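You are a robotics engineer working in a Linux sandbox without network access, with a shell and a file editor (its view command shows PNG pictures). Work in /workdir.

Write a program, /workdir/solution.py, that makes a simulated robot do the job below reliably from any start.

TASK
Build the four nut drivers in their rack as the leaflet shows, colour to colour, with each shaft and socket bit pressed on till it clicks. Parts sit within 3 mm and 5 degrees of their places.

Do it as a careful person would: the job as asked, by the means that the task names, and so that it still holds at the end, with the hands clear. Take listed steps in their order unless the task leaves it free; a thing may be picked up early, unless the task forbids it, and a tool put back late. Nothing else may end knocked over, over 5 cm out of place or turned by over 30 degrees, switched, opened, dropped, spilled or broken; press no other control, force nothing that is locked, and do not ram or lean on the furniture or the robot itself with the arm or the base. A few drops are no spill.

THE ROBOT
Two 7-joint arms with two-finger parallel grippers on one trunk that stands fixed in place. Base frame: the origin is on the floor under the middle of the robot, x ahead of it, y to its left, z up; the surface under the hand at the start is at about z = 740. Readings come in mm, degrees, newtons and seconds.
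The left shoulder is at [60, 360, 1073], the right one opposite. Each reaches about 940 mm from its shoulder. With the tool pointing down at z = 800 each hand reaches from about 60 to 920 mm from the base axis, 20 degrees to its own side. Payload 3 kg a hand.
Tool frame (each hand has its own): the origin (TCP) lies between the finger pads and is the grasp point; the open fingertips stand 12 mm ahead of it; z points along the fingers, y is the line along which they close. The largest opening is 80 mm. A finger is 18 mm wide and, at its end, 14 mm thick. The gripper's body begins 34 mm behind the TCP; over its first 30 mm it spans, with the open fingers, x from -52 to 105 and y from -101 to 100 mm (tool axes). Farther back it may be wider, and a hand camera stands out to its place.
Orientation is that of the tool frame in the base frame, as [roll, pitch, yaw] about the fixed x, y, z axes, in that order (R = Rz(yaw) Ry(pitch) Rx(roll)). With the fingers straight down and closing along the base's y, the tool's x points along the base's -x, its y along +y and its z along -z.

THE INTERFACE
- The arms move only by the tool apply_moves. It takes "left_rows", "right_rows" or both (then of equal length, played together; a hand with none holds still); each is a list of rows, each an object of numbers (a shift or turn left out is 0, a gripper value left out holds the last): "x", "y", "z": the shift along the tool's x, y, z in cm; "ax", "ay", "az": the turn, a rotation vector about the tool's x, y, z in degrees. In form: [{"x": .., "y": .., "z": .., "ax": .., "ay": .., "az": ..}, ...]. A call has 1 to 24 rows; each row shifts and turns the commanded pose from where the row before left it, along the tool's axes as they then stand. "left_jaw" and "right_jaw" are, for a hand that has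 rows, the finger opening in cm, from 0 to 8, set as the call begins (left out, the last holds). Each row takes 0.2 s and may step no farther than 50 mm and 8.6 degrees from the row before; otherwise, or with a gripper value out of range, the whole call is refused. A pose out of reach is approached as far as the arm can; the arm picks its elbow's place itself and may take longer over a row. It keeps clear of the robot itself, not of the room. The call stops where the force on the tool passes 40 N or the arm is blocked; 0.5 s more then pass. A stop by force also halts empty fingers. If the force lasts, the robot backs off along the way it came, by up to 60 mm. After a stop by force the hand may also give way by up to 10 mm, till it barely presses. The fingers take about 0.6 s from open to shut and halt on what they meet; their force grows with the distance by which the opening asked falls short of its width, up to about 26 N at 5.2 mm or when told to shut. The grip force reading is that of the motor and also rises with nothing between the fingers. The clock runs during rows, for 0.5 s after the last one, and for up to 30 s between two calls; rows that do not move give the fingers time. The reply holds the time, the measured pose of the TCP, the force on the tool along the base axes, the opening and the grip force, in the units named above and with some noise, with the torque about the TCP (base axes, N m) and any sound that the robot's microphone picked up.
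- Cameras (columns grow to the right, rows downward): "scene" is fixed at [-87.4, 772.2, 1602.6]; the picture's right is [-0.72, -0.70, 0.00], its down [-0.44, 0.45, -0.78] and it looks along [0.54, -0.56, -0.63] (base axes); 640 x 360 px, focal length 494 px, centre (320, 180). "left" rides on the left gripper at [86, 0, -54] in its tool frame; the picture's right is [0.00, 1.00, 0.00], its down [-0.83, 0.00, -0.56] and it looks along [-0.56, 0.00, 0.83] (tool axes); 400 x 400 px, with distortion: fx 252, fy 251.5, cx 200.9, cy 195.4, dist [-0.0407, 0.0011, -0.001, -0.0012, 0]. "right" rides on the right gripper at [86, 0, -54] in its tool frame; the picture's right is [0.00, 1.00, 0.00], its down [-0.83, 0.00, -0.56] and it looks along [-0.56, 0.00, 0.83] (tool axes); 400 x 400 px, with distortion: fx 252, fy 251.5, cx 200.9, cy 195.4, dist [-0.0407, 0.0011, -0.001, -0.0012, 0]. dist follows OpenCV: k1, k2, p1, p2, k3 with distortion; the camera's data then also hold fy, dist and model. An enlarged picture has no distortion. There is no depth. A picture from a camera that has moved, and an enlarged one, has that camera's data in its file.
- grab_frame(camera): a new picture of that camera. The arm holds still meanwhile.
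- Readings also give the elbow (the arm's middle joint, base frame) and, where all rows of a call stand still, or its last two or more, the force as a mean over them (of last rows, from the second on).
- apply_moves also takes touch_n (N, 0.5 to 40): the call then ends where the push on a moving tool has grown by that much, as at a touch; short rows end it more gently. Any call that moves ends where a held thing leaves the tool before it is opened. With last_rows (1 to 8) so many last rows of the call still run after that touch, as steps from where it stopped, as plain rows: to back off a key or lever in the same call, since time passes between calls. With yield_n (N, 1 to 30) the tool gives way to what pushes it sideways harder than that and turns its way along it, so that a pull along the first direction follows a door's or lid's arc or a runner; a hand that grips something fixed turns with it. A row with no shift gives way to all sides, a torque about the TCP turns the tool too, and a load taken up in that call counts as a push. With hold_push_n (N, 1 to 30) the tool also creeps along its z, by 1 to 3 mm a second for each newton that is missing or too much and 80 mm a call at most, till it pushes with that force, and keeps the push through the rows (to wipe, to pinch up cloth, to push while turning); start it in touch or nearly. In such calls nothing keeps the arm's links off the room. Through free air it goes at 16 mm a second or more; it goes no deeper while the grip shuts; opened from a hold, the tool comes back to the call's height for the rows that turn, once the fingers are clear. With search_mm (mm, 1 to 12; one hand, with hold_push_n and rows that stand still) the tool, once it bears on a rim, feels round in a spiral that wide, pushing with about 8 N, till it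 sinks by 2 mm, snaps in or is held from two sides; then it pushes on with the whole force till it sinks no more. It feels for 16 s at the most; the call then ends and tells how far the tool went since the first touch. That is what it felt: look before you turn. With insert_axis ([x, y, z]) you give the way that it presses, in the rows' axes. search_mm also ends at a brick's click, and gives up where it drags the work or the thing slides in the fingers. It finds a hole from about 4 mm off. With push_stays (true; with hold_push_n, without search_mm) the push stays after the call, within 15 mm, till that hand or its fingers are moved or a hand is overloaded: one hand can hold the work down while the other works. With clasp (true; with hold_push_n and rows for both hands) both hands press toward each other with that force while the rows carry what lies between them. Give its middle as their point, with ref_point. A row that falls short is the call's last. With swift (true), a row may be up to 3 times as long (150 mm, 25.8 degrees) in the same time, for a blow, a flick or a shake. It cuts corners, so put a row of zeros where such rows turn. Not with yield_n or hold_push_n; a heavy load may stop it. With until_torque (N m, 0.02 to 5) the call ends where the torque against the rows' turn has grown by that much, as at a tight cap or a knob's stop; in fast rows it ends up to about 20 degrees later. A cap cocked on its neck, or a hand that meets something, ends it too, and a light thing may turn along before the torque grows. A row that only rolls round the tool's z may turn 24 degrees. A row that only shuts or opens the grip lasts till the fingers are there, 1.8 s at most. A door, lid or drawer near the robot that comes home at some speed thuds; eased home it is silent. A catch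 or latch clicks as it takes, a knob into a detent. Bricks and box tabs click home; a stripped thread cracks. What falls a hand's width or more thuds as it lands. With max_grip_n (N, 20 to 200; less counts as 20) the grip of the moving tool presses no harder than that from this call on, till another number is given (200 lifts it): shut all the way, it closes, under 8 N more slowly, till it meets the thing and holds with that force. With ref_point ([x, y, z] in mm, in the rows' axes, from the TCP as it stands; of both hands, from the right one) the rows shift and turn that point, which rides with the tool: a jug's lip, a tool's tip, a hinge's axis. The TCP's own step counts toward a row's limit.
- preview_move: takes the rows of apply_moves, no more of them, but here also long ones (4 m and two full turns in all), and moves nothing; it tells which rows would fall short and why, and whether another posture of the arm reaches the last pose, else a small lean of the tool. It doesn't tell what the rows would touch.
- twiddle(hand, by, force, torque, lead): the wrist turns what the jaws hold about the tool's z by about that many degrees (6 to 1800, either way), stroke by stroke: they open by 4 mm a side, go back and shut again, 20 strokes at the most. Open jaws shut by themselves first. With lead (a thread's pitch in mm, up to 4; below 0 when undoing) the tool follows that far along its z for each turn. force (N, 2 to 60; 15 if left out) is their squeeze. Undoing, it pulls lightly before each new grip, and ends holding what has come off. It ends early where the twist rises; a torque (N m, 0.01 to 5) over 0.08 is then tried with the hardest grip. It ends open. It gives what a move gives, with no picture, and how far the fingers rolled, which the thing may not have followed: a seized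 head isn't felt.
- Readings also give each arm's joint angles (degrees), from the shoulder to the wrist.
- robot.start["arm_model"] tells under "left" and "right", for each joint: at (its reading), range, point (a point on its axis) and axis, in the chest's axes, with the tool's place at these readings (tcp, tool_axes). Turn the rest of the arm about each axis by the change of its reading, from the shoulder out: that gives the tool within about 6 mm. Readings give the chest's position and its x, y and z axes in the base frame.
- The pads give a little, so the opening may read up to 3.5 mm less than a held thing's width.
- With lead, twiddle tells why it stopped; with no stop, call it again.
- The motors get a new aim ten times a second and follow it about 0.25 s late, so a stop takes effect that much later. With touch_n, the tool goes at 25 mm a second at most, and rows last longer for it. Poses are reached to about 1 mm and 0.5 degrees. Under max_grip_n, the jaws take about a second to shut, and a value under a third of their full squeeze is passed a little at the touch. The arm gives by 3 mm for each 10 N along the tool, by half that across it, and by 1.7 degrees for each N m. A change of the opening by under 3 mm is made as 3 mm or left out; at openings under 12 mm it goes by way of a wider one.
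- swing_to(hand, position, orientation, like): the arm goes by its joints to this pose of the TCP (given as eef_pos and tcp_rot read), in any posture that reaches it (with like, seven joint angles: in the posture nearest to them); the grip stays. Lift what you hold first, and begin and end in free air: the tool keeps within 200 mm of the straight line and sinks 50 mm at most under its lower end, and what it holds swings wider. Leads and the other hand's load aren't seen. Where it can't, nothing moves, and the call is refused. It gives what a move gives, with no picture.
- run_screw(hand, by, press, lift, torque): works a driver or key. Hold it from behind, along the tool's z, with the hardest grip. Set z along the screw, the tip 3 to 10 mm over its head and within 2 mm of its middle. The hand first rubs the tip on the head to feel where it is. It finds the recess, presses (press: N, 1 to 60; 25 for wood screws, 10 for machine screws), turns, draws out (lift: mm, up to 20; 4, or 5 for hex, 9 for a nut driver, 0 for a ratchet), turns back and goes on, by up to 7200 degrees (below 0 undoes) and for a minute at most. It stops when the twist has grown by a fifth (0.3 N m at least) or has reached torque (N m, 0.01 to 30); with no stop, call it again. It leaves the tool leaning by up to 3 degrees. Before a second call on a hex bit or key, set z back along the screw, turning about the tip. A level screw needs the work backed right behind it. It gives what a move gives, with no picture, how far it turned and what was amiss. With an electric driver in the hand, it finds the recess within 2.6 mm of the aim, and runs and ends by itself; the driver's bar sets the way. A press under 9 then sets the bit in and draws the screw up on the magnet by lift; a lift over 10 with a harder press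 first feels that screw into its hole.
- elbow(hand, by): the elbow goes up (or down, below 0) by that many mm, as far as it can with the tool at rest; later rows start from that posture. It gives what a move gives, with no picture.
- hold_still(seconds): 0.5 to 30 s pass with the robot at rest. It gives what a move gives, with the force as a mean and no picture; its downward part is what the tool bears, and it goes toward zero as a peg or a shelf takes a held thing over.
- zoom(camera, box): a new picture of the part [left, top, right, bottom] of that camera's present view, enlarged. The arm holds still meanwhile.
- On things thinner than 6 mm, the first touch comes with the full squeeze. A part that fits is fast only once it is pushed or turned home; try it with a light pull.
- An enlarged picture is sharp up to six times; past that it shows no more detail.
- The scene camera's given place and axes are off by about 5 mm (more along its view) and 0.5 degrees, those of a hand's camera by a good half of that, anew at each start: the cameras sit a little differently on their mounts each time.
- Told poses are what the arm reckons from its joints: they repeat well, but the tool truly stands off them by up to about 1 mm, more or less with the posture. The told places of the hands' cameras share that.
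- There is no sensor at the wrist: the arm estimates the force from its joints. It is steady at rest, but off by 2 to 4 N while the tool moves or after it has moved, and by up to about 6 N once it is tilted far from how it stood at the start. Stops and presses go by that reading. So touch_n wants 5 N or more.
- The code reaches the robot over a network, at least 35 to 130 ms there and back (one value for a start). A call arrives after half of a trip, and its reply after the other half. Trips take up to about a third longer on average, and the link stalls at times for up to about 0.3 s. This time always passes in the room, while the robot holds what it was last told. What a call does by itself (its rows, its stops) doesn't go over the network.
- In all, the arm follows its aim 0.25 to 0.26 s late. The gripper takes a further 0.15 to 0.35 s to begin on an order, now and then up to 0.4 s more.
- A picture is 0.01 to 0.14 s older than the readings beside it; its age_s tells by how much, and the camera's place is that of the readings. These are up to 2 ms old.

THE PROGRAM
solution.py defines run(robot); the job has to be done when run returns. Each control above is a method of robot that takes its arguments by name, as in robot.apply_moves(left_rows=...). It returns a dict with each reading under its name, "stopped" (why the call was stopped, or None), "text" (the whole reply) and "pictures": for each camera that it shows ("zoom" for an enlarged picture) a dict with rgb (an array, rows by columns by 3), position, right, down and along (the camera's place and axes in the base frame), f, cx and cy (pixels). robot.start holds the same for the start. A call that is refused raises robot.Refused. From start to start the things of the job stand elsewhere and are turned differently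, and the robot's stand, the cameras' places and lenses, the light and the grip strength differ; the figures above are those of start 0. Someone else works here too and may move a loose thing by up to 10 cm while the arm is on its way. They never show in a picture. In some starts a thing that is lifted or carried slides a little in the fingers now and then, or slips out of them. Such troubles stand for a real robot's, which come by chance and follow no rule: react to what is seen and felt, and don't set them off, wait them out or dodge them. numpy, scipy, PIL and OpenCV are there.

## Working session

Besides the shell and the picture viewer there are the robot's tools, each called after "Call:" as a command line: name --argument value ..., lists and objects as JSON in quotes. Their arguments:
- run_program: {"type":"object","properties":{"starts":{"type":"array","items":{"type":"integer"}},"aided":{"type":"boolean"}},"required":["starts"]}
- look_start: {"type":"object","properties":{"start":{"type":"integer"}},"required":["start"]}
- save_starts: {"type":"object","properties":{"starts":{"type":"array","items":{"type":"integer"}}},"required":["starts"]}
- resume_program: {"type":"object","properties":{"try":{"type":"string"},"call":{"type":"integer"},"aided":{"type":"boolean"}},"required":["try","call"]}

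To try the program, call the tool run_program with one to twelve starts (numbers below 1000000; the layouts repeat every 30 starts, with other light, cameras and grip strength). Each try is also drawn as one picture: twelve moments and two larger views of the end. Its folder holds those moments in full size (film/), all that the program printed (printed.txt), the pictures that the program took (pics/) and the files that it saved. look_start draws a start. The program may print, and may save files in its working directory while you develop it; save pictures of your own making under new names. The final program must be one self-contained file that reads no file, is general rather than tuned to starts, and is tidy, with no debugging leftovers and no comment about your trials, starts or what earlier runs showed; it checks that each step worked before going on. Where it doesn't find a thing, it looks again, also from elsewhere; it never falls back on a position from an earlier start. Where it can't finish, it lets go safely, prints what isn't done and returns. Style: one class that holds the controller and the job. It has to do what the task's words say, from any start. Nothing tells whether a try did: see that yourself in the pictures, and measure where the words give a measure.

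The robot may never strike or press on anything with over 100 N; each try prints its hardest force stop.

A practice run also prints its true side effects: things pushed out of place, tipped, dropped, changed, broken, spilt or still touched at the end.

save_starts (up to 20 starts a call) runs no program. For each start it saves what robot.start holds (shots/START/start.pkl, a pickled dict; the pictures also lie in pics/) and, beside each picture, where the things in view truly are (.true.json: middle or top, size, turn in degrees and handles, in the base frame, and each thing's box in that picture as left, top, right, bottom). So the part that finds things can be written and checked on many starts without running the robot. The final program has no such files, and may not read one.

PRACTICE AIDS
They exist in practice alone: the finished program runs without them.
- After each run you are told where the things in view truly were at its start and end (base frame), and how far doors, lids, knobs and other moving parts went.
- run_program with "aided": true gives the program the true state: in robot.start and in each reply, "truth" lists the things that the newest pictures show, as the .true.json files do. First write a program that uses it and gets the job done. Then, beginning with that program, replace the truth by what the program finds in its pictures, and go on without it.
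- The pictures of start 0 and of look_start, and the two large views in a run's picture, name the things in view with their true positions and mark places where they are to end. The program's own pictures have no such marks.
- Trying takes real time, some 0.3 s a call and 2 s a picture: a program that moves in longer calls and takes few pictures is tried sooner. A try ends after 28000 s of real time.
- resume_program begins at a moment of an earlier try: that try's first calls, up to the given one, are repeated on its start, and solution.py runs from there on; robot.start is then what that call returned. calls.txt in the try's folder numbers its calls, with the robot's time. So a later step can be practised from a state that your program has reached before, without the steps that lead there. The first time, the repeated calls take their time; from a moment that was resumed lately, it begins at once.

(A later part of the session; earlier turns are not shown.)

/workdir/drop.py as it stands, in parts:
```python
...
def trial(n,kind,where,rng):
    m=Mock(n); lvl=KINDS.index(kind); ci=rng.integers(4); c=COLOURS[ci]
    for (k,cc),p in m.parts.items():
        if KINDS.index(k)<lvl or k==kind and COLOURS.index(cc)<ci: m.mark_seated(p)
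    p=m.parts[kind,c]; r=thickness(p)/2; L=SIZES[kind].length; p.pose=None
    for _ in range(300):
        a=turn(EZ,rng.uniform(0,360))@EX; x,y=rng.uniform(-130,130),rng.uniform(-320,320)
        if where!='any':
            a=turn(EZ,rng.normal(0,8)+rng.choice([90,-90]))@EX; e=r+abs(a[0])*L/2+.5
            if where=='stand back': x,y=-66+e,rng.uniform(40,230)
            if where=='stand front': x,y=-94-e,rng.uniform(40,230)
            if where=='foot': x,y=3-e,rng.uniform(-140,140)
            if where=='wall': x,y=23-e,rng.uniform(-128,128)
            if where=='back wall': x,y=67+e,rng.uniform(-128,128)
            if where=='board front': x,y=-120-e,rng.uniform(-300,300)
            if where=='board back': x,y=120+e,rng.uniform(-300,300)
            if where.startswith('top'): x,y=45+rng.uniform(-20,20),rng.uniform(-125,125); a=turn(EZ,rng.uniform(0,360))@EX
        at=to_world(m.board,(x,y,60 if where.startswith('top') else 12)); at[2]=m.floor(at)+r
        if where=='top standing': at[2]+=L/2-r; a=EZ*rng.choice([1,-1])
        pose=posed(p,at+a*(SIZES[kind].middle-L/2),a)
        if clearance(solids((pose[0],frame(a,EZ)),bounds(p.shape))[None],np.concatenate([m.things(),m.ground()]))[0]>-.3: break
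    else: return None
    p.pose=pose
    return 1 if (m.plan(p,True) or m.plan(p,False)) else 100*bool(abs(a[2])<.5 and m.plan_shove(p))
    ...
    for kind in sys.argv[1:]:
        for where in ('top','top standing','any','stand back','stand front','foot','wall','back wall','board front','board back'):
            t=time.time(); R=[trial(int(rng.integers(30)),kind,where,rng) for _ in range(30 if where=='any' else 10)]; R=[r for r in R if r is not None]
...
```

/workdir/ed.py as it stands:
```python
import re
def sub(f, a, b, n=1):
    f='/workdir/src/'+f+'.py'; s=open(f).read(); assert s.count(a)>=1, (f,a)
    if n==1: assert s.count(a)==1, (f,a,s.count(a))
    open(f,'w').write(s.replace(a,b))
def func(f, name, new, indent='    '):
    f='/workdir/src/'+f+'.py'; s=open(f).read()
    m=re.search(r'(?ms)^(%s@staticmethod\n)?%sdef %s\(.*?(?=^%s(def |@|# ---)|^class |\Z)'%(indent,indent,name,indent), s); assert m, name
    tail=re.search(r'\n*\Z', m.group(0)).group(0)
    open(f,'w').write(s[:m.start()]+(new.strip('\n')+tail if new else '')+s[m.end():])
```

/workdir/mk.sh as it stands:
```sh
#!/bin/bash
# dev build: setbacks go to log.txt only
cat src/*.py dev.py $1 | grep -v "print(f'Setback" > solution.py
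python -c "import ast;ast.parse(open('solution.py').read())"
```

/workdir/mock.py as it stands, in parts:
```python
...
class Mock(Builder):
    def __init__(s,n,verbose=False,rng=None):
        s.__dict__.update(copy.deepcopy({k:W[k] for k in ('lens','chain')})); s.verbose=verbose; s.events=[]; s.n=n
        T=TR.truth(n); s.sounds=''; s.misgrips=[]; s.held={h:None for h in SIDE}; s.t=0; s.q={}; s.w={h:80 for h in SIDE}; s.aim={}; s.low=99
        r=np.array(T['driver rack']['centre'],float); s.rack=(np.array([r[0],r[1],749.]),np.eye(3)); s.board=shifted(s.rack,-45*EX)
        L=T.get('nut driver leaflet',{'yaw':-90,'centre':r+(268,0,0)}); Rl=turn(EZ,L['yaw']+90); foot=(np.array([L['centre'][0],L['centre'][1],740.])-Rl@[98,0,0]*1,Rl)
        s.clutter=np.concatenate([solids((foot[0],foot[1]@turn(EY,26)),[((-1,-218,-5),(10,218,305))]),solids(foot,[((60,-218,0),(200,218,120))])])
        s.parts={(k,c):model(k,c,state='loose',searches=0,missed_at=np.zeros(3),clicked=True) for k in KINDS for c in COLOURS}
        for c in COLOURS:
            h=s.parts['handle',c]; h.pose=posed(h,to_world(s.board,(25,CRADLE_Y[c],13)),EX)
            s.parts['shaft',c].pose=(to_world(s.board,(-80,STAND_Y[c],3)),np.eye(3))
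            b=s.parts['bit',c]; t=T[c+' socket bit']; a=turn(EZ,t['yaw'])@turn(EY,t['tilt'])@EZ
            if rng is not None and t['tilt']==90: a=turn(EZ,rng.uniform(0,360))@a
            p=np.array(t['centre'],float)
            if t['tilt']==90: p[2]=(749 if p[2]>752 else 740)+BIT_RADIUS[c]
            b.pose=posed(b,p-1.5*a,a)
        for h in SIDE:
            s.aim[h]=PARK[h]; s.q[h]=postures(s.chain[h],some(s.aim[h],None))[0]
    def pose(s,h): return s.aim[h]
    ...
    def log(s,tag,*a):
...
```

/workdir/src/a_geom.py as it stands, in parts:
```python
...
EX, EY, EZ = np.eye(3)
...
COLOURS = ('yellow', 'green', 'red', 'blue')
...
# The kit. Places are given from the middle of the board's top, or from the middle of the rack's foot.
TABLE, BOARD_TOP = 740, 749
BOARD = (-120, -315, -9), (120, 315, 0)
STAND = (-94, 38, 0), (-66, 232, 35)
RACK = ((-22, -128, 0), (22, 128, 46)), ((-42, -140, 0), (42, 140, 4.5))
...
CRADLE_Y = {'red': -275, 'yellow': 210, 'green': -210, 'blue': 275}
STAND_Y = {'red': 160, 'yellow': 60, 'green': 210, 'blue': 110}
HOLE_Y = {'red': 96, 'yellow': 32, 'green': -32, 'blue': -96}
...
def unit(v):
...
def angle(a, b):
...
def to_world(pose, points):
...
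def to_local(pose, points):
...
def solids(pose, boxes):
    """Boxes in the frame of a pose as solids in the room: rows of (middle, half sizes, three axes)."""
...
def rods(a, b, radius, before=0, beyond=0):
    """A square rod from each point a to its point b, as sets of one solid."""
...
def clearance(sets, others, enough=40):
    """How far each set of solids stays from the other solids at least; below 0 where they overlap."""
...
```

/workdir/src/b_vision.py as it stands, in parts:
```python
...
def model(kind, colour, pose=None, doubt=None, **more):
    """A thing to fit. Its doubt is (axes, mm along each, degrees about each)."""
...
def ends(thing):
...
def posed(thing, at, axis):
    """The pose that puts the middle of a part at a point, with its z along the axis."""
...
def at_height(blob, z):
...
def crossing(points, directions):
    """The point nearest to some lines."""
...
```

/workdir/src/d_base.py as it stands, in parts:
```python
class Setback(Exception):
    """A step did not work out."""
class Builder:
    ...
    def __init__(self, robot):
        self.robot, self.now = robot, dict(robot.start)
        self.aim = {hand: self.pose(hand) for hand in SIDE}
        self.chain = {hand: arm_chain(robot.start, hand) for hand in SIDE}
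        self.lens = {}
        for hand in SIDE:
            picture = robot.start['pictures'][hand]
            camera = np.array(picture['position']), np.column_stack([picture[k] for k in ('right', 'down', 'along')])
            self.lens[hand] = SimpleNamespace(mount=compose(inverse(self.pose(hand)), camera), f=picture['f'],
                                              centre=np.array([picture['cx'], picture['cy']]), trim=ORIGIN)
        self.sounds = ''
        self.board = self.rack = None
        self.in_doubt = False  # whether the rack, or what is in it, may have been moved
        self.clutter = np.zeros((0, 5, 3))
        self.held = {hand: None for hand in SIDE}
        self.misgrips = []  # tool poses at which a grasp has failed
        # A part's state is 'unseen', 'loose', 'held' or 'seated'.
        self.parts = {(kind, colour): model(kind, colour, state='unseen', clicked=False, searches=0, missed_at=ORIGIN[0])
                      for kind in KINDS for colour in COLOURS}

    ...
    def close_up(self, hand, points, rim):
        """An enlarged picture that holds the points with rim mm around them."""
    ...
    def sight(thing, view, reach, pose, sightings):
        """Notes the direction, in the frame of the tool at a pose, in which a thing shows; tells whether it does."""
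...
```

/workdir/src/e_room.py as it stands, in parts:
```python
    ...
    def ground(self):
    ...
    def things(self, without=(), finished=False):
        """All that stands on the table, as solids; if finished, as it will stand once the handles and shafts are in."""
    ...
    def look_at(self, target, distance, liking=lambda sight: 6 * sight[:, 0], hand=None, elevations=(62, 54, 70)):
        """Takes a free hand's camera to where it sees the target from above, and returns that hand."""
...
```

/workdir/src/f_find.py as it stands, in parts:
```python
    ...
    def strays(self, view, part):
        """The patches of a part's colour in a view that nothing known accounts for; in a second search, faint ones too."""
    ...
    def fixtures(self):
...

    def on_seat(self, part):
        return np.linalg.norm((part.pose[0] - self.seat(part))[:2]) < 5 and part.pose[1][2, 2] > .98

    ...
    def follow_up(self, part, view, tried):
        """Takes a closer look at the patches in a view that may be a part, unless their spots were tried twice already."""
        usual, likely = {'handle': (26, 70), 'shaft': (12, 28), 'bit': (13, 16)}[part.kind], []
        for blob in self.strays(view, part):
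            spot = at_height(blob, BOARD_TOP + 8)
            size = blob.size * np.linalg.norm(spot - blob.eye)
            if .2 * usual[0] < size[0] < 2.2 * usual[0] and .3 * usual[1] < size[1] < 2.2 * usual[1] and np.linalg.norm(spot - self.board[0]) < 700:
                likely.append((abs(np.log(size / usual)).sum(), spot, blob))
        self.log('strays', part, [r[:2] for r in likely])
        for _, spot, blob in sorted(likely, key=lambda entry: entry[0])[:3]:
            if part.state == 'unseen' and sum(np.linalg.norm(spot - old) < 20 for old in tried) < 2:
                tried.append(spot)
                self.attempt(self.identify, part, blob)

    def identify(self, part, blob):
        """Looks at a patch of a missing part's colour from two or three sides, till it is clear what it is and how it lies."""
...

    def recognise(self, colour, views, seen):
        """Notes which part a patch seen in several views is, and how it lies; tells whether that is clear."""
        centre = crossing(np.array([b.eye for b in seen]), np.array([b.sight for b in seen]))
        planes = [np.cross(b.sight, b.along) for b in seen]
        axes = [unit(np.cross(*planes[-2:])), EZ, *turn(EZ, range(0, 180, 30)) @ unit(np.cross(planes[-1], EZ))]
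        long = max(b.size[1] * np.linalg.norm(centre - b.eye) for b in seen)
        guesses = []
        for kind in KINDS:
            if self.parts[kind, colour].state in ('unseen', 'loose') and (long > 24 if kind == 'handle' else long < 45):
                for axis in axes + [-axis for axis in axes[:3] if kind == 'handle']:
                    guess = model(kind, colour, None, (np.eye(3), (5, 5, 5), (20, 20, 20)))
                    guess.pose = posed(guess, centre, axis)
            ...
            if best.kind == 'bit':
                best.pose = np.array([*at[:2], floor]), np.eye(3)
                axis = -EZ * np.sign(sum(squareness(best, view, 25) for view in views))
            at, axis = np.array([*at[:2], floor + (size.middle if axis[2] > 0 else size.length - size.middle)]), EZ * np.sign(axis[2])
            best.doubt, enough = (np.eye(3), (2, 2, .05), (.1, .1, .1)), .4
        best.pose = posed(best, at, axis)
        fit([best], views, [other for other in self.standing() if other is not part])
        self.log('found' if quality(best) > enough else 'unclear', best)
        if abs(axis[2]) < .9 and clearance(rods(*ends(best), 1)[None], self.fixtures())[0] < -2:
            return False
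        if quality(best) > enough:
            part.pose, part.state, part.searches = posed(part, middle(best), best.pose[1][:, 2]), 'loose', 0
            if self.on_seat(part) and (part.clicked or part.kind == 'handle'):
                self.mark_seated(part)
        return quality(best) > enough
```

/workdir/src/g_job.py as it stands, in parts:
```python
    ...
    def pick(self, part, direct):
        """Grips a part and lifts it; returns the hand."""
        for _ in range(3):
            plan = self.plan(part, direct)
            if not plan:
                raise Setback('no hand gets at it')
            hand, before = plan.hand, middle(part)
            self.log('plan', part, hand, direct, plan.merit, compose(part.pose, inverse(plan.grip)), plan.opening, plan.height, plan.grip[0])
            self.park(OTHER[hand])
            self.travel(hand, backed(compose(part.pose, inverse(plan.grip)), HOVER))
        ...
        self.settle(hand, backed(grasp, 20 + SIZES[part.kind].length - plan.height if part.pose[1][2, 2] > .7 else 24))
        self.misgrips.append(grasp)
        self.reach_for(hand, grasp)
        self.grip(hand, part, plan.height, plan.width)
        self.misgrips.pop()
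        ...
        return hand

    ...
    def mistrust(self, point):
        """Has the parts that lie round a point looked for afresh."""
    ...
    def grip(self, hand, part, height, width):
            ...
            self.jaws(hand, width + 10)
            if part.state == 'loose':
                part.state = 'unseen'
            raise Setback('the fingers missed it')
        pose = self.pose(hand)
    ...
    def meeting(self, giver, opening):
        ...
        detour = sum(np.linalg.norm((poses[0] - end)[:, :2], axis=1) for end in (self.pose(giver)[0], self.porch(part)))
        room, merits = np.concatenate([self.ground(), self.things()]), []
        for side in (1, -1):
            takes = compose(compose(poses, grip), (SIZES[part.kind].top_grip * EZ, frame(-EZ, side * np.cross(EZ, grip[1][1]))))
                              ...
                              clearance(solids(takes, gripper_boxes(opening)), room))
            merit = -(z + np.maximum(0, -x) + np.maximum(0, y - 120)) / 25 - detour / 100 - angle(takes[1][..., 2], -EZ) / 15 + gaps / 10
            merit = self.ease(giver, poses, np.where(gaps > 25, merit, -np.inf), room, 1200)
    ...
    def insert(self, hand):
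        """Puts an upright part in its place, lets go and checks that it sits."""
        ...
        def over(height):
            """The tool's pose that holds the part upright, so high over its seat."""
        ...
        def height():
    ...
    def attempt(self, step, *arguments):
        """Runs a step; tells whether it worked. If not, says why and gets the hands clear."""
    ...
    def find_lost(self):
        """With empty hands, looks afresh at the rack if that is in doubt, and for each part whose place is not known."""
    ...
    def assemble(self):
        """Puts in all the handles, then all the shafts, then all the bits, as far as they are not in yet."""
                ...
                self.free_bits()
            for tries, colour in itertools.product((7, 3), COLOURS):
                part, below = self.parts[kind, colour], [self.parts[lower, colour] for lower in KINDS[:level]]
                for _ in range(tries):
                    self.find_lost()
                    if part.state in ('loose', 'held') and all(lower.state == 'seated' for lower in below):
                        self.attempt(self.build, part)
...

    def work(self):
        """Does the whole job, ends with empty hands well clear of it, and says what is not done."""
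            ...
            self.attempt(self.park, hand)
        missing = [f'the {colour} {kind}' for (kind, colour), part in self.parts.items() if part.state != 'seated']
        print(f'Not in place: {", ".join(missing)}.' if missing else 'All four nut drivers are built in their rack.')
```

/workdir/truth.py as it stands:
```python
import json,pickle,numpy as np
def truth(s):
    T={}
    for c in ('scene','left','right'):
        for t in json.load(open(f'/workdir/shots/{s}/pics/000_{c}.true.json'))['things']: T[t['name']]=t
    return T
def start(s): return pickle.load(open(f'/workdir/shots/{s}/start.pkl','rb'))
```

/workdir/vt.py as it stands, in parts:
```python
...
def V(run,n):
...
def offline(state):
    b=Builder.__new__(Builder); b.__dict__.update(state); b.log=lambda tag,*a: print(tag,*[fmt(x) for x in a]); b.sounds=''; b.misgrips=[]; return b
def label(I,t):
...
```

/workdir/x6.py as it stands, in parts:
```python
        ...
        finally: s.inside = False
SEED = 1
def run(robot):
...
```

```bash
cd /workdir && cat > /tmp/e.py <<'EOF'
from ed import *
sub('g_job', """        self.misgrips.append(grasp)
""", """        self.misgrips.append(grasp)
        part.state = 'unseen'
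""")
sub('g_job', """            if part.state == 'loose':
                part.state = 'unseen'
            raise Setback('the fingers missed it')""", """            raise Setback('the fingers missed it')""")
EOF
PYTHONPATH=. python /tmp/e.py; python vt.py 29.82 4 48-52 61-62; python sm.py 29.80 190 260 'identify|found|unclear|sits|SETB' | cut -c1-230 | head; python sm.py 29.86 135 200 'identify|found|unclear|sits|SETB' | cut -c1-230 | head; python sm.py 29.89 215 420 'identify|found|unclear|sits|SETB' | cut -c1-200 | head -40
```

```text
#193 v46 t299 SETBACK: build it slipped out of the fingers
#204 v49 t313 identify: <green handle [533.3 -190.9 835.4] ax [-0. -0.0 1.] m [np.float64(0.9), np.float64(0.9)]> [[h 0.3] [h 0.3] [h 0.8] [h 0.9]] 2.6 TRUE [534.0, -191.0, 841.0] tilt 0 err [-0.6 0.0 -0.5]
#204 v49 t313 found: <green handle [533.2 -190.7 836.] ax [-0. -0. 1.] m [np.float64(0.9), np.float64(0.9)]> TRUE [534.0, -191.0, 841.0] tilt 0 err [-0.7 0.3 -0.]
#232 v54 t348 sits: <green handle [546.2 -152.1 801.8] ax [0.0 -0.0 1.] m [np.float64(0.8)]> [-0.2 0.9 -1.1] TRUE [545.0, -151.0, 808.0] tilt 0 err [1.3 -1.3 -1.1]
#138 v34 t239 SETBACK: build it slipped out of the fingers
#148 v37 t254 identify: <green handle [583.3 -40.1 846.5] ax [-0.0 -0. 1.] m [np.float64(0.6), np.float64(0.8)]> [[h 0.6] [h 0.6] [h 0.6] [h 0.7]] -0.0 TRUE [582.0, -41.0, 841.0] tilt 0 err [1.2 0.8 10.5]
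#148 v37 t254 found: <green handle [583.7 -40.8 835.9] ax [-0. -0. 1.] m [np.float64(0.8), np.float64(0.8)]> TRUE [582.0, -41.0, 841.0] tilt 0 err [1.7 0.1 -0.0]
#178 v42 t294 sits: <green handle [595.6 -1.4 801.8] ax [0.0 -0.0 1.] m [np.float64(0.8)]> [0.7 0.6 -1.1] TRUE [595.0, -1.0, 808.0] tilt 0 err [0.7 -0.5 -1.1]
#215 v49 t340 SETBACK: build it slipped out of the fingers
#246 v64 t394 SETBACK: search it is nowhere to be seen
#277 v79 t457 identify: <blue shaft [355.5 -99.2 851.6] ax [0.0 1. 0.0] m [np.float64(0.5), np.float64(0.0)]> [[b 0.1] [b 0.1] [b 0.1] [s 0.2]] 0.0 TRUE [420.0, 90.0, 800.0] tilt 0 err [-64.4 -188.2 5
#277 v79 t457 unclear: <blue shaft [355.7 -100.1 852.3] ax [0.0 0.9 0.1] m [np.float64(0.5), np.float64(0.0)]> TRUE [420.0, 90.0, 800.0] tilt 0 err [-64.1 -189.1 52.4]
#279 v80 t462 identify: <blue handle [415.4 -141.8 845.4] ax [-1. -0. 0.0] m [np.float64(0.0), np.float64(0.0), np.float64(0.1)]> [[h 0.0] [h 0.0] [h 0.0] [h 0.0]] 0.0 TRUE [530.0, 813.0, 13.0] tilt 9
#279 v80 t462 unclear: <blue handle [415.4 -141.0 845.5] ax [-1. 0.0 0.0] m [np.float64(0.0), np.float64(0.0), np.float64(0.1)]> TRUE [530.0, 813.0, 13.0] tilt 90 err [-119.5 -953.9 832.6]
#283 v82 t471 identify: <blue handle [574.8 -122.6 752.3] ax [-0.0 -0.0 1.] m [np.float64(0.0), np.float64(0.4)]> [[h 0.0] [h 0.0] [h 0.2] [h 0.2]] 16.7 TRUE [530.0, 813.0, 13.0] tilt 90 err [44.5 -93
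#283 v82 t471 unclear: <blue handle [574.7 -122.5 752.5] ax [-0.0 -0.0 1.] m [np.float64(0.0), np.float64(0.4)]> TRUE [530.0, 813.0, 13.0] tilt 90 err [44.4 -935.6 744.5]
#286 v83 t478 identify: <blue handle [573.7 -115.4 751.3] ax [-0.0 1. 0.0] m [np.float64(0.1), np.float64(0.5), np.float64(0.5)]> [[h 0.2] [h 0.3] [h 0.3] [h 0.4]] -0.5 TRUE [530.0, 813.0, 13.0] tilt 
#286 v83 t478 unclear: <blue handle [573.6 -114.9 752.1] ax [-0.0 1. 0.0] m [np.float64(0.1), np.float64(0.5), np.float64(0.5)]> TRUE [530.0, 813.0, 13.0] tilt 90 err [43.6 -922.9 739.1]
#293 v85 t492 identify: <blue handle [592.7 -40.4 789.9] ax [0. -1. -0.0] m [np.float64(0.3), np.float64(0.2)]> [[h 0.0] [h 0.1] [h 0.1] [h 0.3]] 0.0 TRUE [530.0, 813.0, 13.0] tilt 90 err [62.7 -858.4
#293 v85 t492 unclear: <blue handle [592.7 -40.5 789.8] ax [0. -1. -0.] m [np.float64(0.3), np.float64(0.2)]> TRUE [530.0, 813.0, 13.0] tilt 90 err [62.7 -858.5 776.8]
#296 v86 t500 identify: <blue handle [580.7 -11.8 752.9] ax [-0.0 1. -0.] m [np.float64(0.3), np.float64(0.3), np.float64(0.0)]> [[h 0.0] [h 0.0] [h 0.1] [h 0.2]] -0.5 TRUE [530.0, 813.0, 13.0] tilt 9
#296 v86 t500 unclear: <blue handle [580.8 -12.1 753.1] ax [-0.0 1. -0.] m [np.float64(0.3), np.float64(0.3), np.float64(0.0)]> TRUE [530.0, 813.0, 13.0] tilt 90 err [50.8 -820.1 740.1]
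#300 v88 t510 SETBACK: identify there is no place to look from
#304 v90 t518 identify: <blue handle [553.1 -141.1 747.0] ax [-0.1 0.3 -0.9] m [np.float64(0.7), np.float64(0.6)]> [[h 0.1] [h 0.3] [h 0.4] [h 0.6]] 0.3 TRUE [530.0, 813.0, 13.0] tilt 90 err [22.5 -95
#304 v90 t518 found: <blue handle [552.7 -140.9 746.6] ax [-0.1 0.3 -0.9] m [np.float64(0.6), np.float64(0.6)]> TRUE [530.0, 813.0, 13.0] tilt 90 err [22.2 -952. 729.0]
#304 v90 t518 SETBACK: build no hand gets at it
#306 v91 t525 sits: <blue handle [547.3 -118.8 806.5] ax [0. 0. 1.] m [np.float64(0.0)]> [1.9 -4.0 3.5] TRUE [530.0, 813.0, 13.0] tilt 90 err [17.4 -931.8 798.5]
#308 v92 t528 sits: <blue handle [545.1 -114.4 803.4] ax [0. -0. 1.] m [np.float64(0.0)]> [-0.2 0.5 0.4] TRUE [530.0, 813.0, 13.0] tilt 90 err [15.1 -927.4 795.4]
#338 v107 t584 SETBACK: search it is nowhere to be seen
#340 v108 t589 sits: <blue handle [547.4 -118.8 806.6] ax [0. 0. 1.] m [np.float64(0.0)]> [1.9 -4. 3.6] TRUE [530.0, 813.0, 13.0] tilt 90 err [17.4 -931.8 798.6]
#342 v109 t592 sits: <blue handle [545.4 -114.9 803.0] ax [0. 0. 1.] m [np.float64(0.0)]> [0.0 -0. 0.0] TRUE [530.0, 813.0, 13.0] tilt 90 err [15.4 -927.9 795.0]
#348 v112 t605 identify: <blue shaft [354.3 -108.0 850.7] ax [-0. 1. 0.0] m [np.float64(0.4), np.float64(0.0)]> [[b 0.1] [b 0.1] [b 0.1] [s 0.2]] 0.0 TRUE [420.0, 90.0, 800.0] tilt 0 err [-65.6 -197.0
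#348 v112 t605 unclear: <blue shaft [354.2 -108. 850.8] ax [-0. 1. 0.0] m [np.float64(0.4), np.float64(0.0)]> TRUE [420.0, 90.0, 800.0] tilt 0 err [-65.7 -197. 50.8]
#350 v113 t610 identify: <blue handle [417.1 -153.9 842.9] ax [0.8 -0.4 0.0] m [np.float64(0.0), np.float64(0.0), np.float64(0.1)]> [[h 0.0] [h 0.0] [h 0.0] [h 0.0]] 0.0 TRUE [530.0, 813.0, 13.0] tilt
#350 v113 t610 unclear: <blue handle [416.7 -154.7 842.1] ax [0.8 -0.4 0.1] m [np.float64(0.0), np.float64(0.0), np.float64(0.1)]> TRUE [530.0, 813.0, 13.0] tilt 90 err [-108.8 -970. 829.7]
#354 v115 t625 identify: <blue bit [348.4 -120.3 845.4] ax [-1. 0.0 -0.0] m [np.float64(0.3), np.float64(0.0)]> [[s 0.0] [b 0.1] [s 0.1] [b 0.1]] 0.0 TRUE [673.0, -226.0, 749.0] tilt 90 err [-326.0 10
#354 v115 t625 unclear: <blue bit [348.4 -120.2 845.5] ax [-1. 0.0 -0.0] m [np.float64(0.3), np.float64(0.0)]> TRUE [673.0, -226.0, 749.0] tilt 90 err [-326.0 105.8 96.5]
#356 v116 t630 identify: <blue handle [408.6 -164.1 847.0] ax [-1. -0.0 -0.0] m [np.float64(0.0), np.float64(0.0), np.float64(0.0)]> [[b 0.0] [h 0.0] [h 0.0] [h 0.0]] 0.0 TRUE [530.0, 813.0, 13.0] til
#356 v116 t630 unclear: <blue handle [408.8 -163.0 846.8] ax [-1. -0.0 -0.0] m [np.float64(0.0), np.float64(0.0), np.float64(0.0)]> TRUE [530.0, 813.0, 13.0] tilt 90 err [-126.1 -976.1 833.6]
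#358 v117 t638 SETBACK: identify there is no place to look from
#364 v120 t650 identify: <blue bit [356. -77.2 851.9] ax [0.8 0.5 0.0] m [np.float64(0.1), None]> [[b 0.1] [b 0.1] [s 0.1] [b 0.1]] 0.0 TRUE [673.0, -226.0, 749.0] tilt 90 err [-315.7 149.6 103.0]
#364 v120 t650 unclear: <blue bit [355.6 -77.3 851.5] ax [0.9 0.3 0.1] m [np.float64(0.2), None]> TRUE [673.0, -226.0, 749.0] tilt 90 err [-315.9 149.1 102.7]
#366 v121 t655 identify: <blue handle [411.7 -133.0 847.5] ax [-1. 0.0 0.0] m [np.float64(0.0), None, np.float64(0.1)]> [[h 0.0] [h 0.0] [h 0.0] [h 0.0]] 0.0 TRUE [530.0, 813.0, 13.0] tilt 90 err [-12
#366 v121 t655 unclear: <blue handle [411.7 -132.9 848.0] ax [-1. 0.0 0.0] m [np.float64(0.0), None, np.float64(0.0)]> TRUE [530.0, 813.0, 13.0] tilt 90 err [-123.2 -945.7 835.2]
#370 v123 t668 identify: <blue shaft [353.7 -44.7 846.8] ax [0.0 1. 0.0] m [np.float64(0.4), np.float64(0.6)]> [[s 0.3] [b 0.4] [s 0.4] [s 0.5]] 0.0 TRUE [420.0, 90.0, 800.0] tilt 0 err [-66.2 -133.7 
#370 v123 t668 unclear: <blue shaft [353.7 -45. 846.8] ax [0.0 1. 0.0] m [np.float64(0.4), np.float64(0.6)]> TRUE [420.0, 90.0, 800.0] tilt 0 err [-66.2 -134.0 46.8]
#372 v124 t673 identify: <blue handle [399.6 -76.0 859.9] ax [0.0 0.0 1.] m [np.float64(0.0), np.float64(0.2), None]> [[h 0.0] [h 0.0] [h 0.0] [h 0.1]] 0.0 TRUE [530.0, 813.0, 13.0] tilt 90 err [-130.
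#372 v124 t673 unclear: <blue handle [399.7 -76.0 859.9] ax [0.0 0.0 1.] m [np.float64(0.0), np.float64(0.2), np.float64(0.0)]> TRUE [530.0, 813.0, 13.0] tilt 90 err [-129.9 -888.8 851.9]
```

View /tmp/m.png

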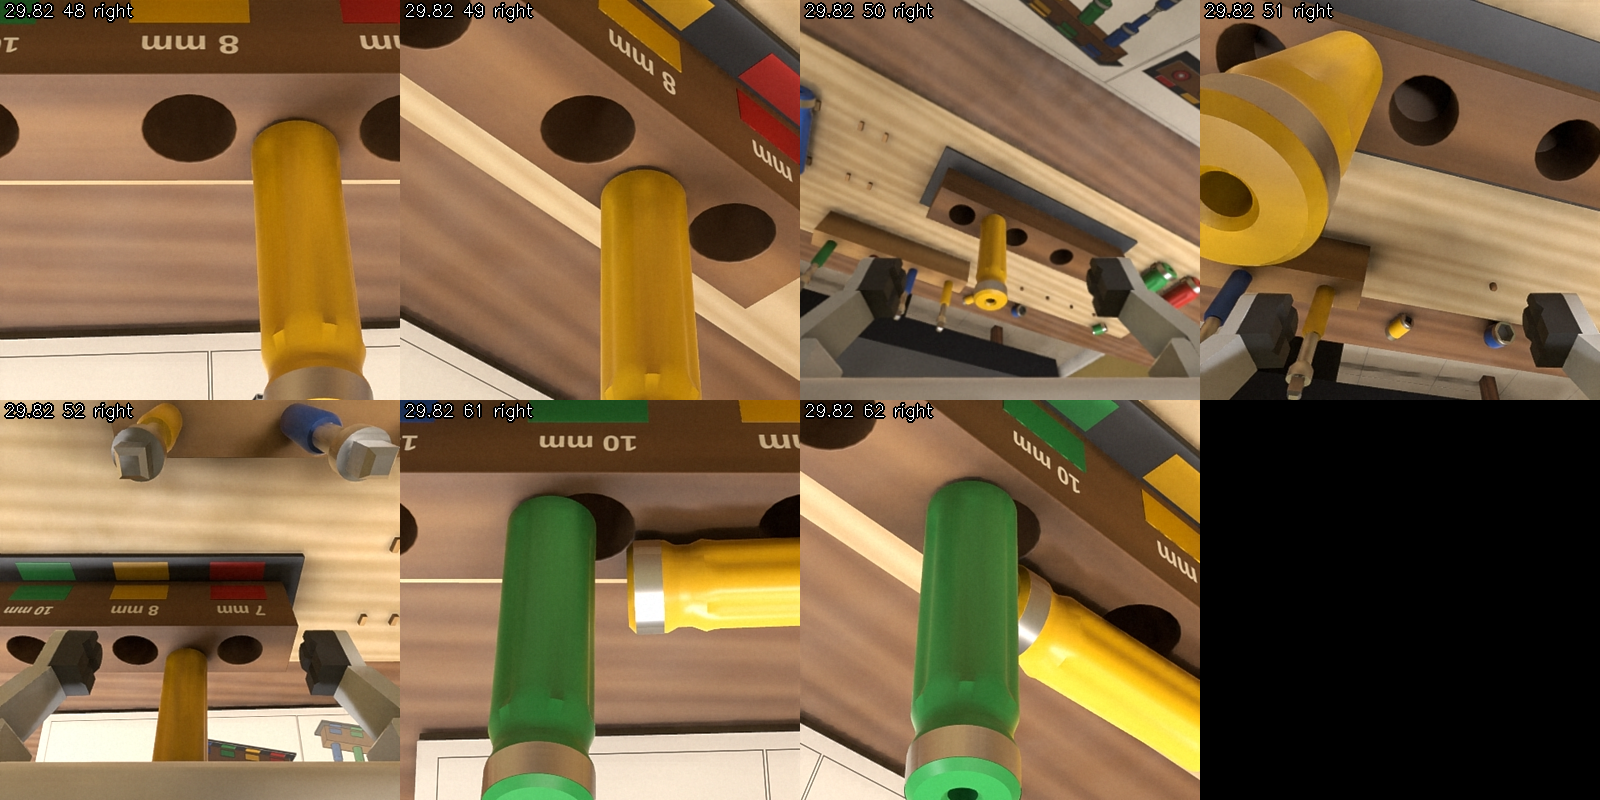

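```bash
cd /workdir && cat > /tmp/e.py <<'EOF'
from ed import *
func('f_find', 'identify', '''    def identify(self, part, blob, level=LYING):
        """Looks at a patch of a missing part's colour from two or three sides, till it is clear what it is and how it lies.

        If the patch turns out to be far above the level, the looks begin anew at its height."""
        views, seen, sights, hand = [], [], [], None
        spot = at_height(blob, level)
        size = blob.size * np.linalg.norm(spot - blob.eye)

        def liking(sight):
            """First from where the patch was seen, then from other sides."""
            return np.min([np.minimum(angle(sight, old), 45) / 2 for old in sights], 0) + sight[:, 0] if sights else 6 * sight @ blob.sight

        def unlikeness(other):
            return (abs(np.log(other.size.prod() * np.sum((spot - other.eye) ** 2) / size.prod()))
                    + np.linalg.norm(np.cross(spot - other.eye, other.sight)) / 20)

        for _ in range(3):
            hand = self.look_at(spot, 190, liking, hand, (55, 47, 63))
            view = self.close_up(hand, [at_height(([blob] + seen)[-1], level + z) for z in (-17, 53)], 24 + .8 * size[1])
            sights.append(unit(spot - view.eye))
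            found = [other for other in self.strays(view, part) if other.size[0] * np.linalg.norm(spot - view.eye) > 2.5]
            if found:
                views.append(view)
                seen.append(min(found, key=unlikeness))
                spot = at_height(seen[-1], level)
            if found and len(seen) > 1:
                centre = crossing(np.array([b.eye for b in seen]), np.array([b.sight for b in seen]))
                if level == LYING and 45 < centre[2] - level < 110:
                    return self.identify(part, seen[-1], centre[2])
                if self.recognise(part.colour, views, seen, centre):
                    return
            if not seen:
                return
''')
sub('f_find', """    def recognise(self, colour, views, seen):""", """    def recognise(self, colour, views, seen, centre):""")
sub('f_find', """        centre = crossing(np.array([b.eye for b in seen]), np.array([b.sight for b in seen]))
        planes""", """        planes""")
sub('f_find', "at_height(blob, BOARD_TOP + 8)", "at_height(blob, LYING)")
sub('a_geom', "TABLE, BOARD_TOP = 740, 749\n", "TABLE, BOARD_TOP, LYING = 740, 749, 757  # the last is about the height of a lying part's axis\n")
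sub('f_find', """        if abs(axis[2]) < .9 and clearance(rods(*ends(best), 1)[None], self.fixtures())[0] < -2:
            return False
""", """        if not self.may_rest(best):
            return False
""")
sub('f_find', """    def on_seat(self, part):""", """    def may_rest(self, part):
        \"\"\"Whether a part can be where it is thought to be, without being sunk in wood.\"\"\"
        holes = np.vstack([to_world(self.rack, np.outer(list(HOLE_Y.values()), EY)),
                           to_world(self.board, [(-80, y, 0) for y in STAND_Y.values()])])
        in_hole = abs(part.pose[1][2, 2]) > .7 and np.linalg.norm((holes - min(ends(part), key=EZ.dot))[:, :2], axis=1).min() < 12
        return clearance(rods(*ends(part), 1)[None], self.ground() if in_hole else self.fixtures())[0] > -2.5

    def on_seat(self, part):""")
EOF
PYTHONPATH=. python /tmp/e.py; sed -i 's/b.sounds=.., *b.misgrips=\[\]/&/; s/b.misgrips=\[\]; return b/b.misgrips=[]; b.in_doubt=False; return b/' vt.py; sed -i 's/s.misgrips=\[\];/s.misgrips=[]; s.in_doubt=False;/' mock.py
export OMP_NUM_THREADS=1
cat > /tmp/t.py <<'EOF'
import sys; sys.path.insert(0,'/workdir')
from vt import *
import re
# how many true 'found' poses would may_rest reject?
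n=0
for r in (26,27,28,29):
  for d in sorted(glob.glob('/workdir/runs/%03d_start*'%r)):
    run='%d.%s'%(r,d.split('start')[-1]); b=None
    for l in open(d+'/log.txt'):
        m=re.match(r'#(\d+) v(\d+) t\d+ found: <(\w+) (\w+)\s+\[(.*?)\] ax \[(.*?)\].*err \[(.*?)\]',l)
        if m:
            b=offline(V(run,int(m.group(2))).world); p=model(m.group(4),m.group(3)); f=lambda s:np.array(s.split(),float)
            p.pose=posed(p,f(m.group(5)),unit(f(m.group(6)))); ok=b.may_rest(p); e=np.linalg.norm(f(m.group(7))); n+=1
            if ok!=(e<6): print(run,m.group(1),m.group(3,4,5,6),ok,'err %.0f'%e)
print(n)
EOF
python /tmp/t.py | tail -30; (python mock.py 0 1 2 3 4 > /tmp/mk1.txt &  python mock.py 5 6 7 8 18 > /tmp/mk2.txt; wait; cat /tmp/mk1.txt /tmp/mk2.txt)
```

```text
28.77 116 ('yellow', 'handle', '725.45  47.32 753.  ', '-0.98 -0.22  0.  ') True err 16
29.76 695 ('yellow', 'shaft', '513.44 161.31 798.69', '-0.03 -0.01  1.  ') False err 1
29.76 824 ('green', 'shaft', '514.17 309.82 799.03', '0.02 0.02 1.  ') False err 1
29.76 875 ('red', 'shaft', '513.97 260.09 798.65', '0. 0. 1.') False err 1
29.76 922 ('blue', 'shaft', '512.76 212.14 799.66', '-0.01 -0.01  1.  ') False err 1
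29.83 1010 ('yellow', 'bit', '495.59 -95.23 788.07', '0.59 0.19 0.79') True err 385
582
All four nut drivers are built in their rack.
0 t 529 cpu 28 [] ['hard gb -9']
All four nut drivers are built in their rack.
1 t 652 cpu 51 [] ['relay yb -12', 'relay gb -14', 'relay rb -11', 'relay bb -11']
All four nut drivers are built in their rack.
2 t 682 cpu 76 [] ['relay yb -13', 'relay gb -12', 'relay rb -16', 'relay bb -12']
All four nut drivers are built in their rack.
3 t 584 cpu 40 [] ['relay bb -11']
All four nut drivers are built in their rack.
4 t 636 cpu 54 [] ['relay rb -10', 'relay bb -16']
All four nut drivers are built in their rack.
5 t 562 cpu 39 [] ['relay yb -9']
All four nut drivers are built in their rack.
6 t 637 cpu 54 [] ['relay rb -8', 'relay gb -16', 'relay bb -8']
All four nut drivers are built in their rack.
7 t 584 cpu 52 [] ['relay bb -10']
All four nut drivers are built in their rack.
8 t 608 cpu 44 [] ['hard yb -10', 'relay gb -8', 'relay rb -13']
All four nut drivers are built in their rack.
18 t 603 cpu 41 [] ['relay yb -11', 'relay gb -10']
```

```bash
cd /workdir && cat > /tmp/e.py <<'EOF'
from ed import *
func('f_find', 'may_rest', '''    def may_rest(self, part):
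        """Whether a part can be where it is thought to be, without being sunk in wood; a steep one may stand in a hole."""
        steep, low = abs(part.pose[1][2, 2]) > .7, to_local(self.rack, min(ends(part), key=EZ.dot))
        in_rack = all(np.hypot(low[0], low[1] - y) > 12 for y in HOLE_Y.values())
        wood = np.concatenate([self.ground(), solids(self.rack, RACK)[:2 * in_rack]]) if steep else self.fixtures()
        return clearance(rods(*ends(part), 1)[None], wood)[0] > -2.5
'''.replace("""        in_rack = all(np.hypot(low[0], low[1] - y) > 12 for y in HOLE_Y.values())
        wood = np.concatenate([self.ground(), solids(self.rack, RACK)[:2 * in_rack]]) if steep else self.fixtures()
""", """        wood = self.ground() if steep else self.fixtures()
        if all(np.hypot(low[0], low[1] - y) > 12 for y in HOLE_Y.values()):
            wood = np.concatenate([wood, solids(self.rack, RACK)])
"""))
EOF
PYTHONPATH=. python /tmp/e.py; export OMP_NUM_THREADS=1; python /tmp/t.py | tail; 
cat > /tmp/t2.py <<'EOF'
import sys; sys.path.insert(0,'/workdir')
from mock import *
class M(Mock):
    def log(s,tag,*a):
        if tag=='plan': s.cur=a[0].colour[0]+a[0].kind[0]
        if tag=='meeting': print(s.n,s.cur,to_local(s.board,a[0][0][0]).round(),'%.1f'%a[1],end=' | ')
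for n in map(int,sys.argv[1:]): M(n).work()
EOF
python /tmp/t2.py 0 1 3 > /tmp/a.txt & python /tmp/t2.py 4 7 8 > /tmp/b.txt; wait; cat /tmp/a.txt /tmp/b.txt
```

```text
28.77 116 ('yellow', 'handle', '725.45  47.32 753.  ', '-0.98 -0.22  0.  ') True err 16
29.83 1010 ('yellow', 'bit', '495.59 -95.23 788.07', '0.59 0.19 0.79') True err 385
582
0 yh [ 70. 120. 160.] -4.4 | 0 gh [  20. -120.  160.] -4.4 | 0 rh [  20. -240.  135.] -6.2 | 0 bh [ 20. 120. 190.] -8.5 | 0 yb [  20. -300.  135.] -6.3 | 0 gb [  20. -180.  160.] -6.0 | 0 rb [  20. -180.  160.] -6.8 | 0 bb [-30. -60. 270.] -9.5 | All four nut drivers are built in their rack.
1 yh [ 70. 120. 160.] -4.4 | 1 gh [  20. -120.  160.] -4.4 | 1 rh [  20. -240.  135.] -6.2 | 1 bh [ 20. 120. 190.] -8.5 | 1 yb [ -30. -120.  160.] -6.3 | 1 gb [  20. -180.  160.] -5.5 | 1 rb [  20. -180.  160.] -6.7 | 1 bb [  20. -180.  160.] -4.2 | All four nut drivers are built in their rack.
3 yh [ 70. 120. 135.] -5.2 | 3 gh [  20. -120.  160.] -4.4 | 3 rh [  20. -240.  135.] -6.2 | 3 bh [ 20. 120. 190.] -8.5 | 3 yb [ -30. -300.  135.] -8.9 | 3 gb [ -30. -120.  160.] -6.7 | 3 rb [-80. 120. 160.] -9.7 | 3 bb [ -30. -120.  160.] -5.3 | All four nut drivers are built in their rack.
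4 yh [ 70. 120. 160.] -4.4 | 4 gh [  20. -120.  160.] -4.4 | 4 rh [  20. -300.  135.] -6.0 | 4 bh [ 20. 120. 190.] -8.5 | 4 yb [  20. -300.  135.] -8.7 | 4 gb [  20. -300.  135.] -5.6 | 4 rb [  20. -300.  135.] -9.3 | 4 bb [  20. -120.  230.] -11.0 | All four nut drivers are built in their rack.
7 yh [ 70. 120. 160.] -4.4 | 7 gh [  20. -120.  160.] -4.4 | 7 rh [  20. -120.  160.] -6.3 | 7 bh [ 20. 120. 190.] -8.5 | 7 yb [ 20.  60. 230.] -9.2 | 7 gb [  70. -180.  160.] -5.7 | 7 rb [-30. 120. 190.] -9.8 | 7 bb [  20. -120.  230.] -8.2 | All four nut drivers are built in their rack.
8 yh [ 70. 120. 160.] -4.4 | 8 gh [  20. -120.  160.] -4.4 | 8 rh [  20. -240.  135.] -6.2 | 8 bh [ 20. 120. 190.] -8.5 | 8 yb [  70. -180.  160.] -5.5 | 8 gb [ -30. -300.  135.] -8.1 | 8 rb [-30. 120. 190.] -7.0 | 8 bb [ -30. -300.  135.] -9.0 | All four nut drivers are built in their rack.
```

```bash
cd /workdir && export OMP_NUM_THREADS=1; sed -i "s/for where in ('top','top standing'/for where in ('wall standing','top','top standing'/; s/if where=='top standing': at/if where.endswith('standing'): at/; s/if where=='wall': x,y=23-e,rng.uniform(-128,128)/if where=='wall': x,y=23-e,rng.uniform(-128,128)\n            if where=='wall standing': x,y=23-r-rng.uniform(.4,8),rng.uniform(-128,128)/" drop.py; (python drop.py bit > /tmp/a.txt & python drop.py shaft handle > /tmp/b.txt; wait; cat /tmp/a.txt /tmp/b.txt)
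```

```text
bit wall standing 10/10 shove 0 2s
bit top 4/10 shove 1 17s
bit top standing 3/10 shove 0 3s
bit any 29/30 shove 0 21s
bit stand back 9/10 shove 0 14s
bit stand front 10/10 shove 0 9s
bit foot 10/10 shove 0 10s
bit wall 5/10 shove 4 24s
bit back wall 2/10 shove 2 29s
bit board front 10/10 shove 0 7s
bit board back 8/10 shove 0 10s
shaft wall standing 10/10 shove 0 3s
shaft top 9/10 shove 0 9s
shaft top standing 10/10 shove 0 2s
shaft any 29/30 shove 1 17s
shaft stand back 3/10 shove 6 21s
shaft stand front 1/10 shove 9 25s
shaft foot 0/10 shove 7 35s
shaft wall 1/10 shove 5 29s
shaft back wall 2/10 shove 2 25s
shaft board front 1/10 shove 9 19s
shaft board back 2/10 shove 4 17s
handle wall standing 10/10 shove 0 2s
handle top 10/10 shove 0 2s
handle top standing 10/10 shove 0 2s
handle any 26/30 shove 3 14s
handle stand back 4/10 shove 4 11s
handle stand front 0/10 shove 9 14s
handle foot 5/10 shove 4 12s
handle wall 0/10 shove 9 15s
handle back wall 1/10 shove 8 13s
handle board front 10/10 shove 0 2s
handle board back 7/10 shove 2 8s
```

```bash
cd /workdir && cat > /tmp/e.py <<'EOF'
from ed import *
sub('g_job', """        room, merits = np.concatenate([self.ground(), self.things()]), []
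        for side in (1, -1):""", """        ahead, beside, _ = to_local(self.rack, poses[0]).T
        over_rack = (ahead > np.where(abs(beside) < 170, -70, -20)) * (part.kind != 'handle')
        liking = -(z + np.maximum(0, -x) + np.maximum(0, y - 120)) / 25 - detour / 100 - 5 * over_rack
        room, merits = np.concatenate([self.ground(), self.things()]), []
        for side in (1, -1):""")
sub('g_job', "merit = -(z + np.maximum(0, -x) + np.maximum(0, y - 120)) / 25 - detour / 100 - angle", "merit = liking - angle")
sub('g_job', """            for tries, colour in itertools.product((7, 3), COLOURS):""", """            # The handles from the left go in first, while the rack's left end leaves room to pass them over.
            colours = sorted(COLOURS, key=lambda colour: kind == 'handle' and CRADLE_Y[colour] < 0)
            for tries, colour in itertools.product((7, 3), colours):""")
sub('g_job', """            for _ in range(3):
                self.assemble()
                self.attempt(self.review)
                if all(part.state == 'seated' for part in self.parts.values()):
                    break
""", """            for _ in range(3):
                before = self.missing()
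                self.assemble()
                self.attempt(self.review)
                if self.missing() in ([], before):
                    break
""")
sub('g_job', """        missing = [f'the {colour} {kind}' for (kind, colour), part in self.parts.items() if part.state != 'seated']
        print(f'Not in place: {", ".join(missing)}.' if missing else""", """        print(f'Not in place: {", ".join(self.missing())}.' if self.missing() else""")
sub('g_job', """    def work(self):""", """    def missing(self):
        return [f'the {colour} {kind}' for (kind, colour), part in self.parts.items() if part.state != 'seated']

    def work(self):""")
sub('g_job', """        if not plan:
            part.state = 'unseen'
            self.mistrust(before)
            raise Setback('no hand gets at it')""", """        if not plan:
            part.state, part.refusals = 'unseen', part.refusals + 1
            self.mistrust(before)
            raise Setback('no hand gets at it')""")
sub('g_job', """                for _ in range(tries):
                    self.find_lost()
                    if part.state in ('loose', 'held') and all(""", """                part.refusals = 0
                for _ in range(tries):
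                    self.find_lost()
                    if part.state in ('loose', 'held') and part.refusals < 2 and all(""")
sub('d_base', "clicked=False, searches=0,", "clicked=False, searches=0, refusals=0,")
EOF
PYTHONPATH=. python /tmp/e.py; sed -i 's/searches=0,missed/searches=0,refusals=0,missed/' mock.py; export OMP_NUM_THREADS=1
python /tmp/t2.py 0 1 3 > /tmp/a.txt & python /tmp/t2.py 4 7 8 > /tmp/b.txt; wait; cat /tmp/a.txt /tmp/b.txt; python sm.py 29.83 560 1200 'refused|SETB|short' | cut -c1-150 | awk '{k=$4" "$5" "$6" "$7" "$8" "$9" "$10" "$11; if ($4=="swing") k="swing refused"; c[k]++} END{for (k in c) print c[k],k}'
```

```text
0 yh [ 70. 120. 160.] -4.4 | 0 bh [ 70. 120. 160.] -6.3 | 0 gh [  20. -180.  160.] -5.3 | 0 rh [  20. -240.  135.] -6.2 | 0 yb [  20. -300.  135.] -6.3 | 0 gb [  20. -180.  160.] -6.0 | 0 rb [  20. -180.  160.] -6.8 | 0 bb [-30. -60. 270.] -9.5 | All four nut drivers are built in their rack.
1 yh [ 70. 120. 160.] -4.4 | 1 bh [ 70. 120. 160.] -6.3 | 1 gh [  20. -180.  160.] -5.3 | 1 rh [  20. -240.  135.] -6.2 | 1 yb [ -30. -120.  160.] -6.3 | 1 gb [  20. -180.  160.] -5.5 | 1 rb [  20. -180.  160.] -6.7 | 1 bb [  20. -180.  160.] -4.2 | All four nut drivers are built in their rack.
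3 yh [ 70. 120. 135.] -5.2 | 3 bh [ 20. 120. 160.] -7.1 | 3 gh [  20. -180.  160.] -5.3 | 3 rh [  20. -240.  135.] -6.2 | 3 yb [ -30. -300.  135.] -8.9 | 3 gb [ -30. -120.  160.] -6.7 | 3 rb [-80. 120. 160.] -9.7 | 3 bb [ -30. -120.  160.] -5.3 | All four nut drivers are built in their rack.
4 yh [ 70. 120. 160.] -4.4 | 4 bh [ 70. 120. 160.] -6.3 | 4 gh [  20. -180.  160.] -5.3 | 4 rh [  20. -300.  135.] -6.0 | 4 yb [  20. -300.  135.] -8.7 | 4 gb [  20. -300.  135.] -5.6 | 4 rb [  20. -300.  135.] -9.3 | 4 bb [-30. -60. 310.] -10.8 | All four nut drivers are built in their rack.
7 yh [ 70. 120. 160.] -4.4 | 7 bh [ 70. 120. 160.] -6.3 | 7 gh [  20. -180.  160.] -5.3 | 7 rh [  20. -180.  160.] -6.3 | 7 yb [-80.   0. 160.] -9.8 | 7 gb [  20. -180.  160.] -6.2 | 7 rb [-30. 120. 190.] -9.8 | 7 bb [-30. -60. 230.] -8.7 | All four nut drivers are built in their rack.
8 yh [ 70. 120. 160.] -4.4 | 8 bh [ 70. 120. 160.] -6.3 | 8 gh [  20. -180.  160.] -5.3 | 8 rh [  20. -240.  135.] -6.2 | 8 yb [  20. -180.  160.] -6.1 | 8 gb [ -30. -300.  135.] -8.1 | 8 rb [-30. 120. 190.] -7.0 | 8 bb [ -30. -300.  135.] -9.0 | All four nut drivers are built in their rack.
48 swing refused
2 SETBACK: identify there is no place to look
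1 SETBACK: build it slipped out of the fingers
3 SETBACK: identify the right hand was stopped: the
1 SETBACK: identify the left hand was stopped: the
2 SETBACK: <lambda> the left hand was stopped: the
3 SETBACK: search it is nowhere to be seen
2 SETBACK: identify the left hand has no clear
```

```bash
cd /workdir && cat > /tmp/e.py <<'EOF'
from ed import *
sub('f_find', """            if .2 * usual[0] < size[0] < 2.2 * usual[0] and .3 * usual[1] < size[1] < 2.2 * usual[1] and np.linalg.norm(spot - self.board[0]) < 700:
""", """            on_table = np.linalg.norm(spot - self.board[0]) < 700 and to_local(self.board, spot)[0] > -240
            if on_table and .2 * usual[0] < size[0] < 2.2 * usual[0] and .3 * usual[1] < size[1] < 2.2 * usual[1]:
""")
EOF
PYTHONPATH=. python /tmp/e.py; sed -i 's/^SEED = 1/SEED = 2/' x6.py; ./mk.sh x6.py; cp -r src old/src_030
```

```text
(no output)
```

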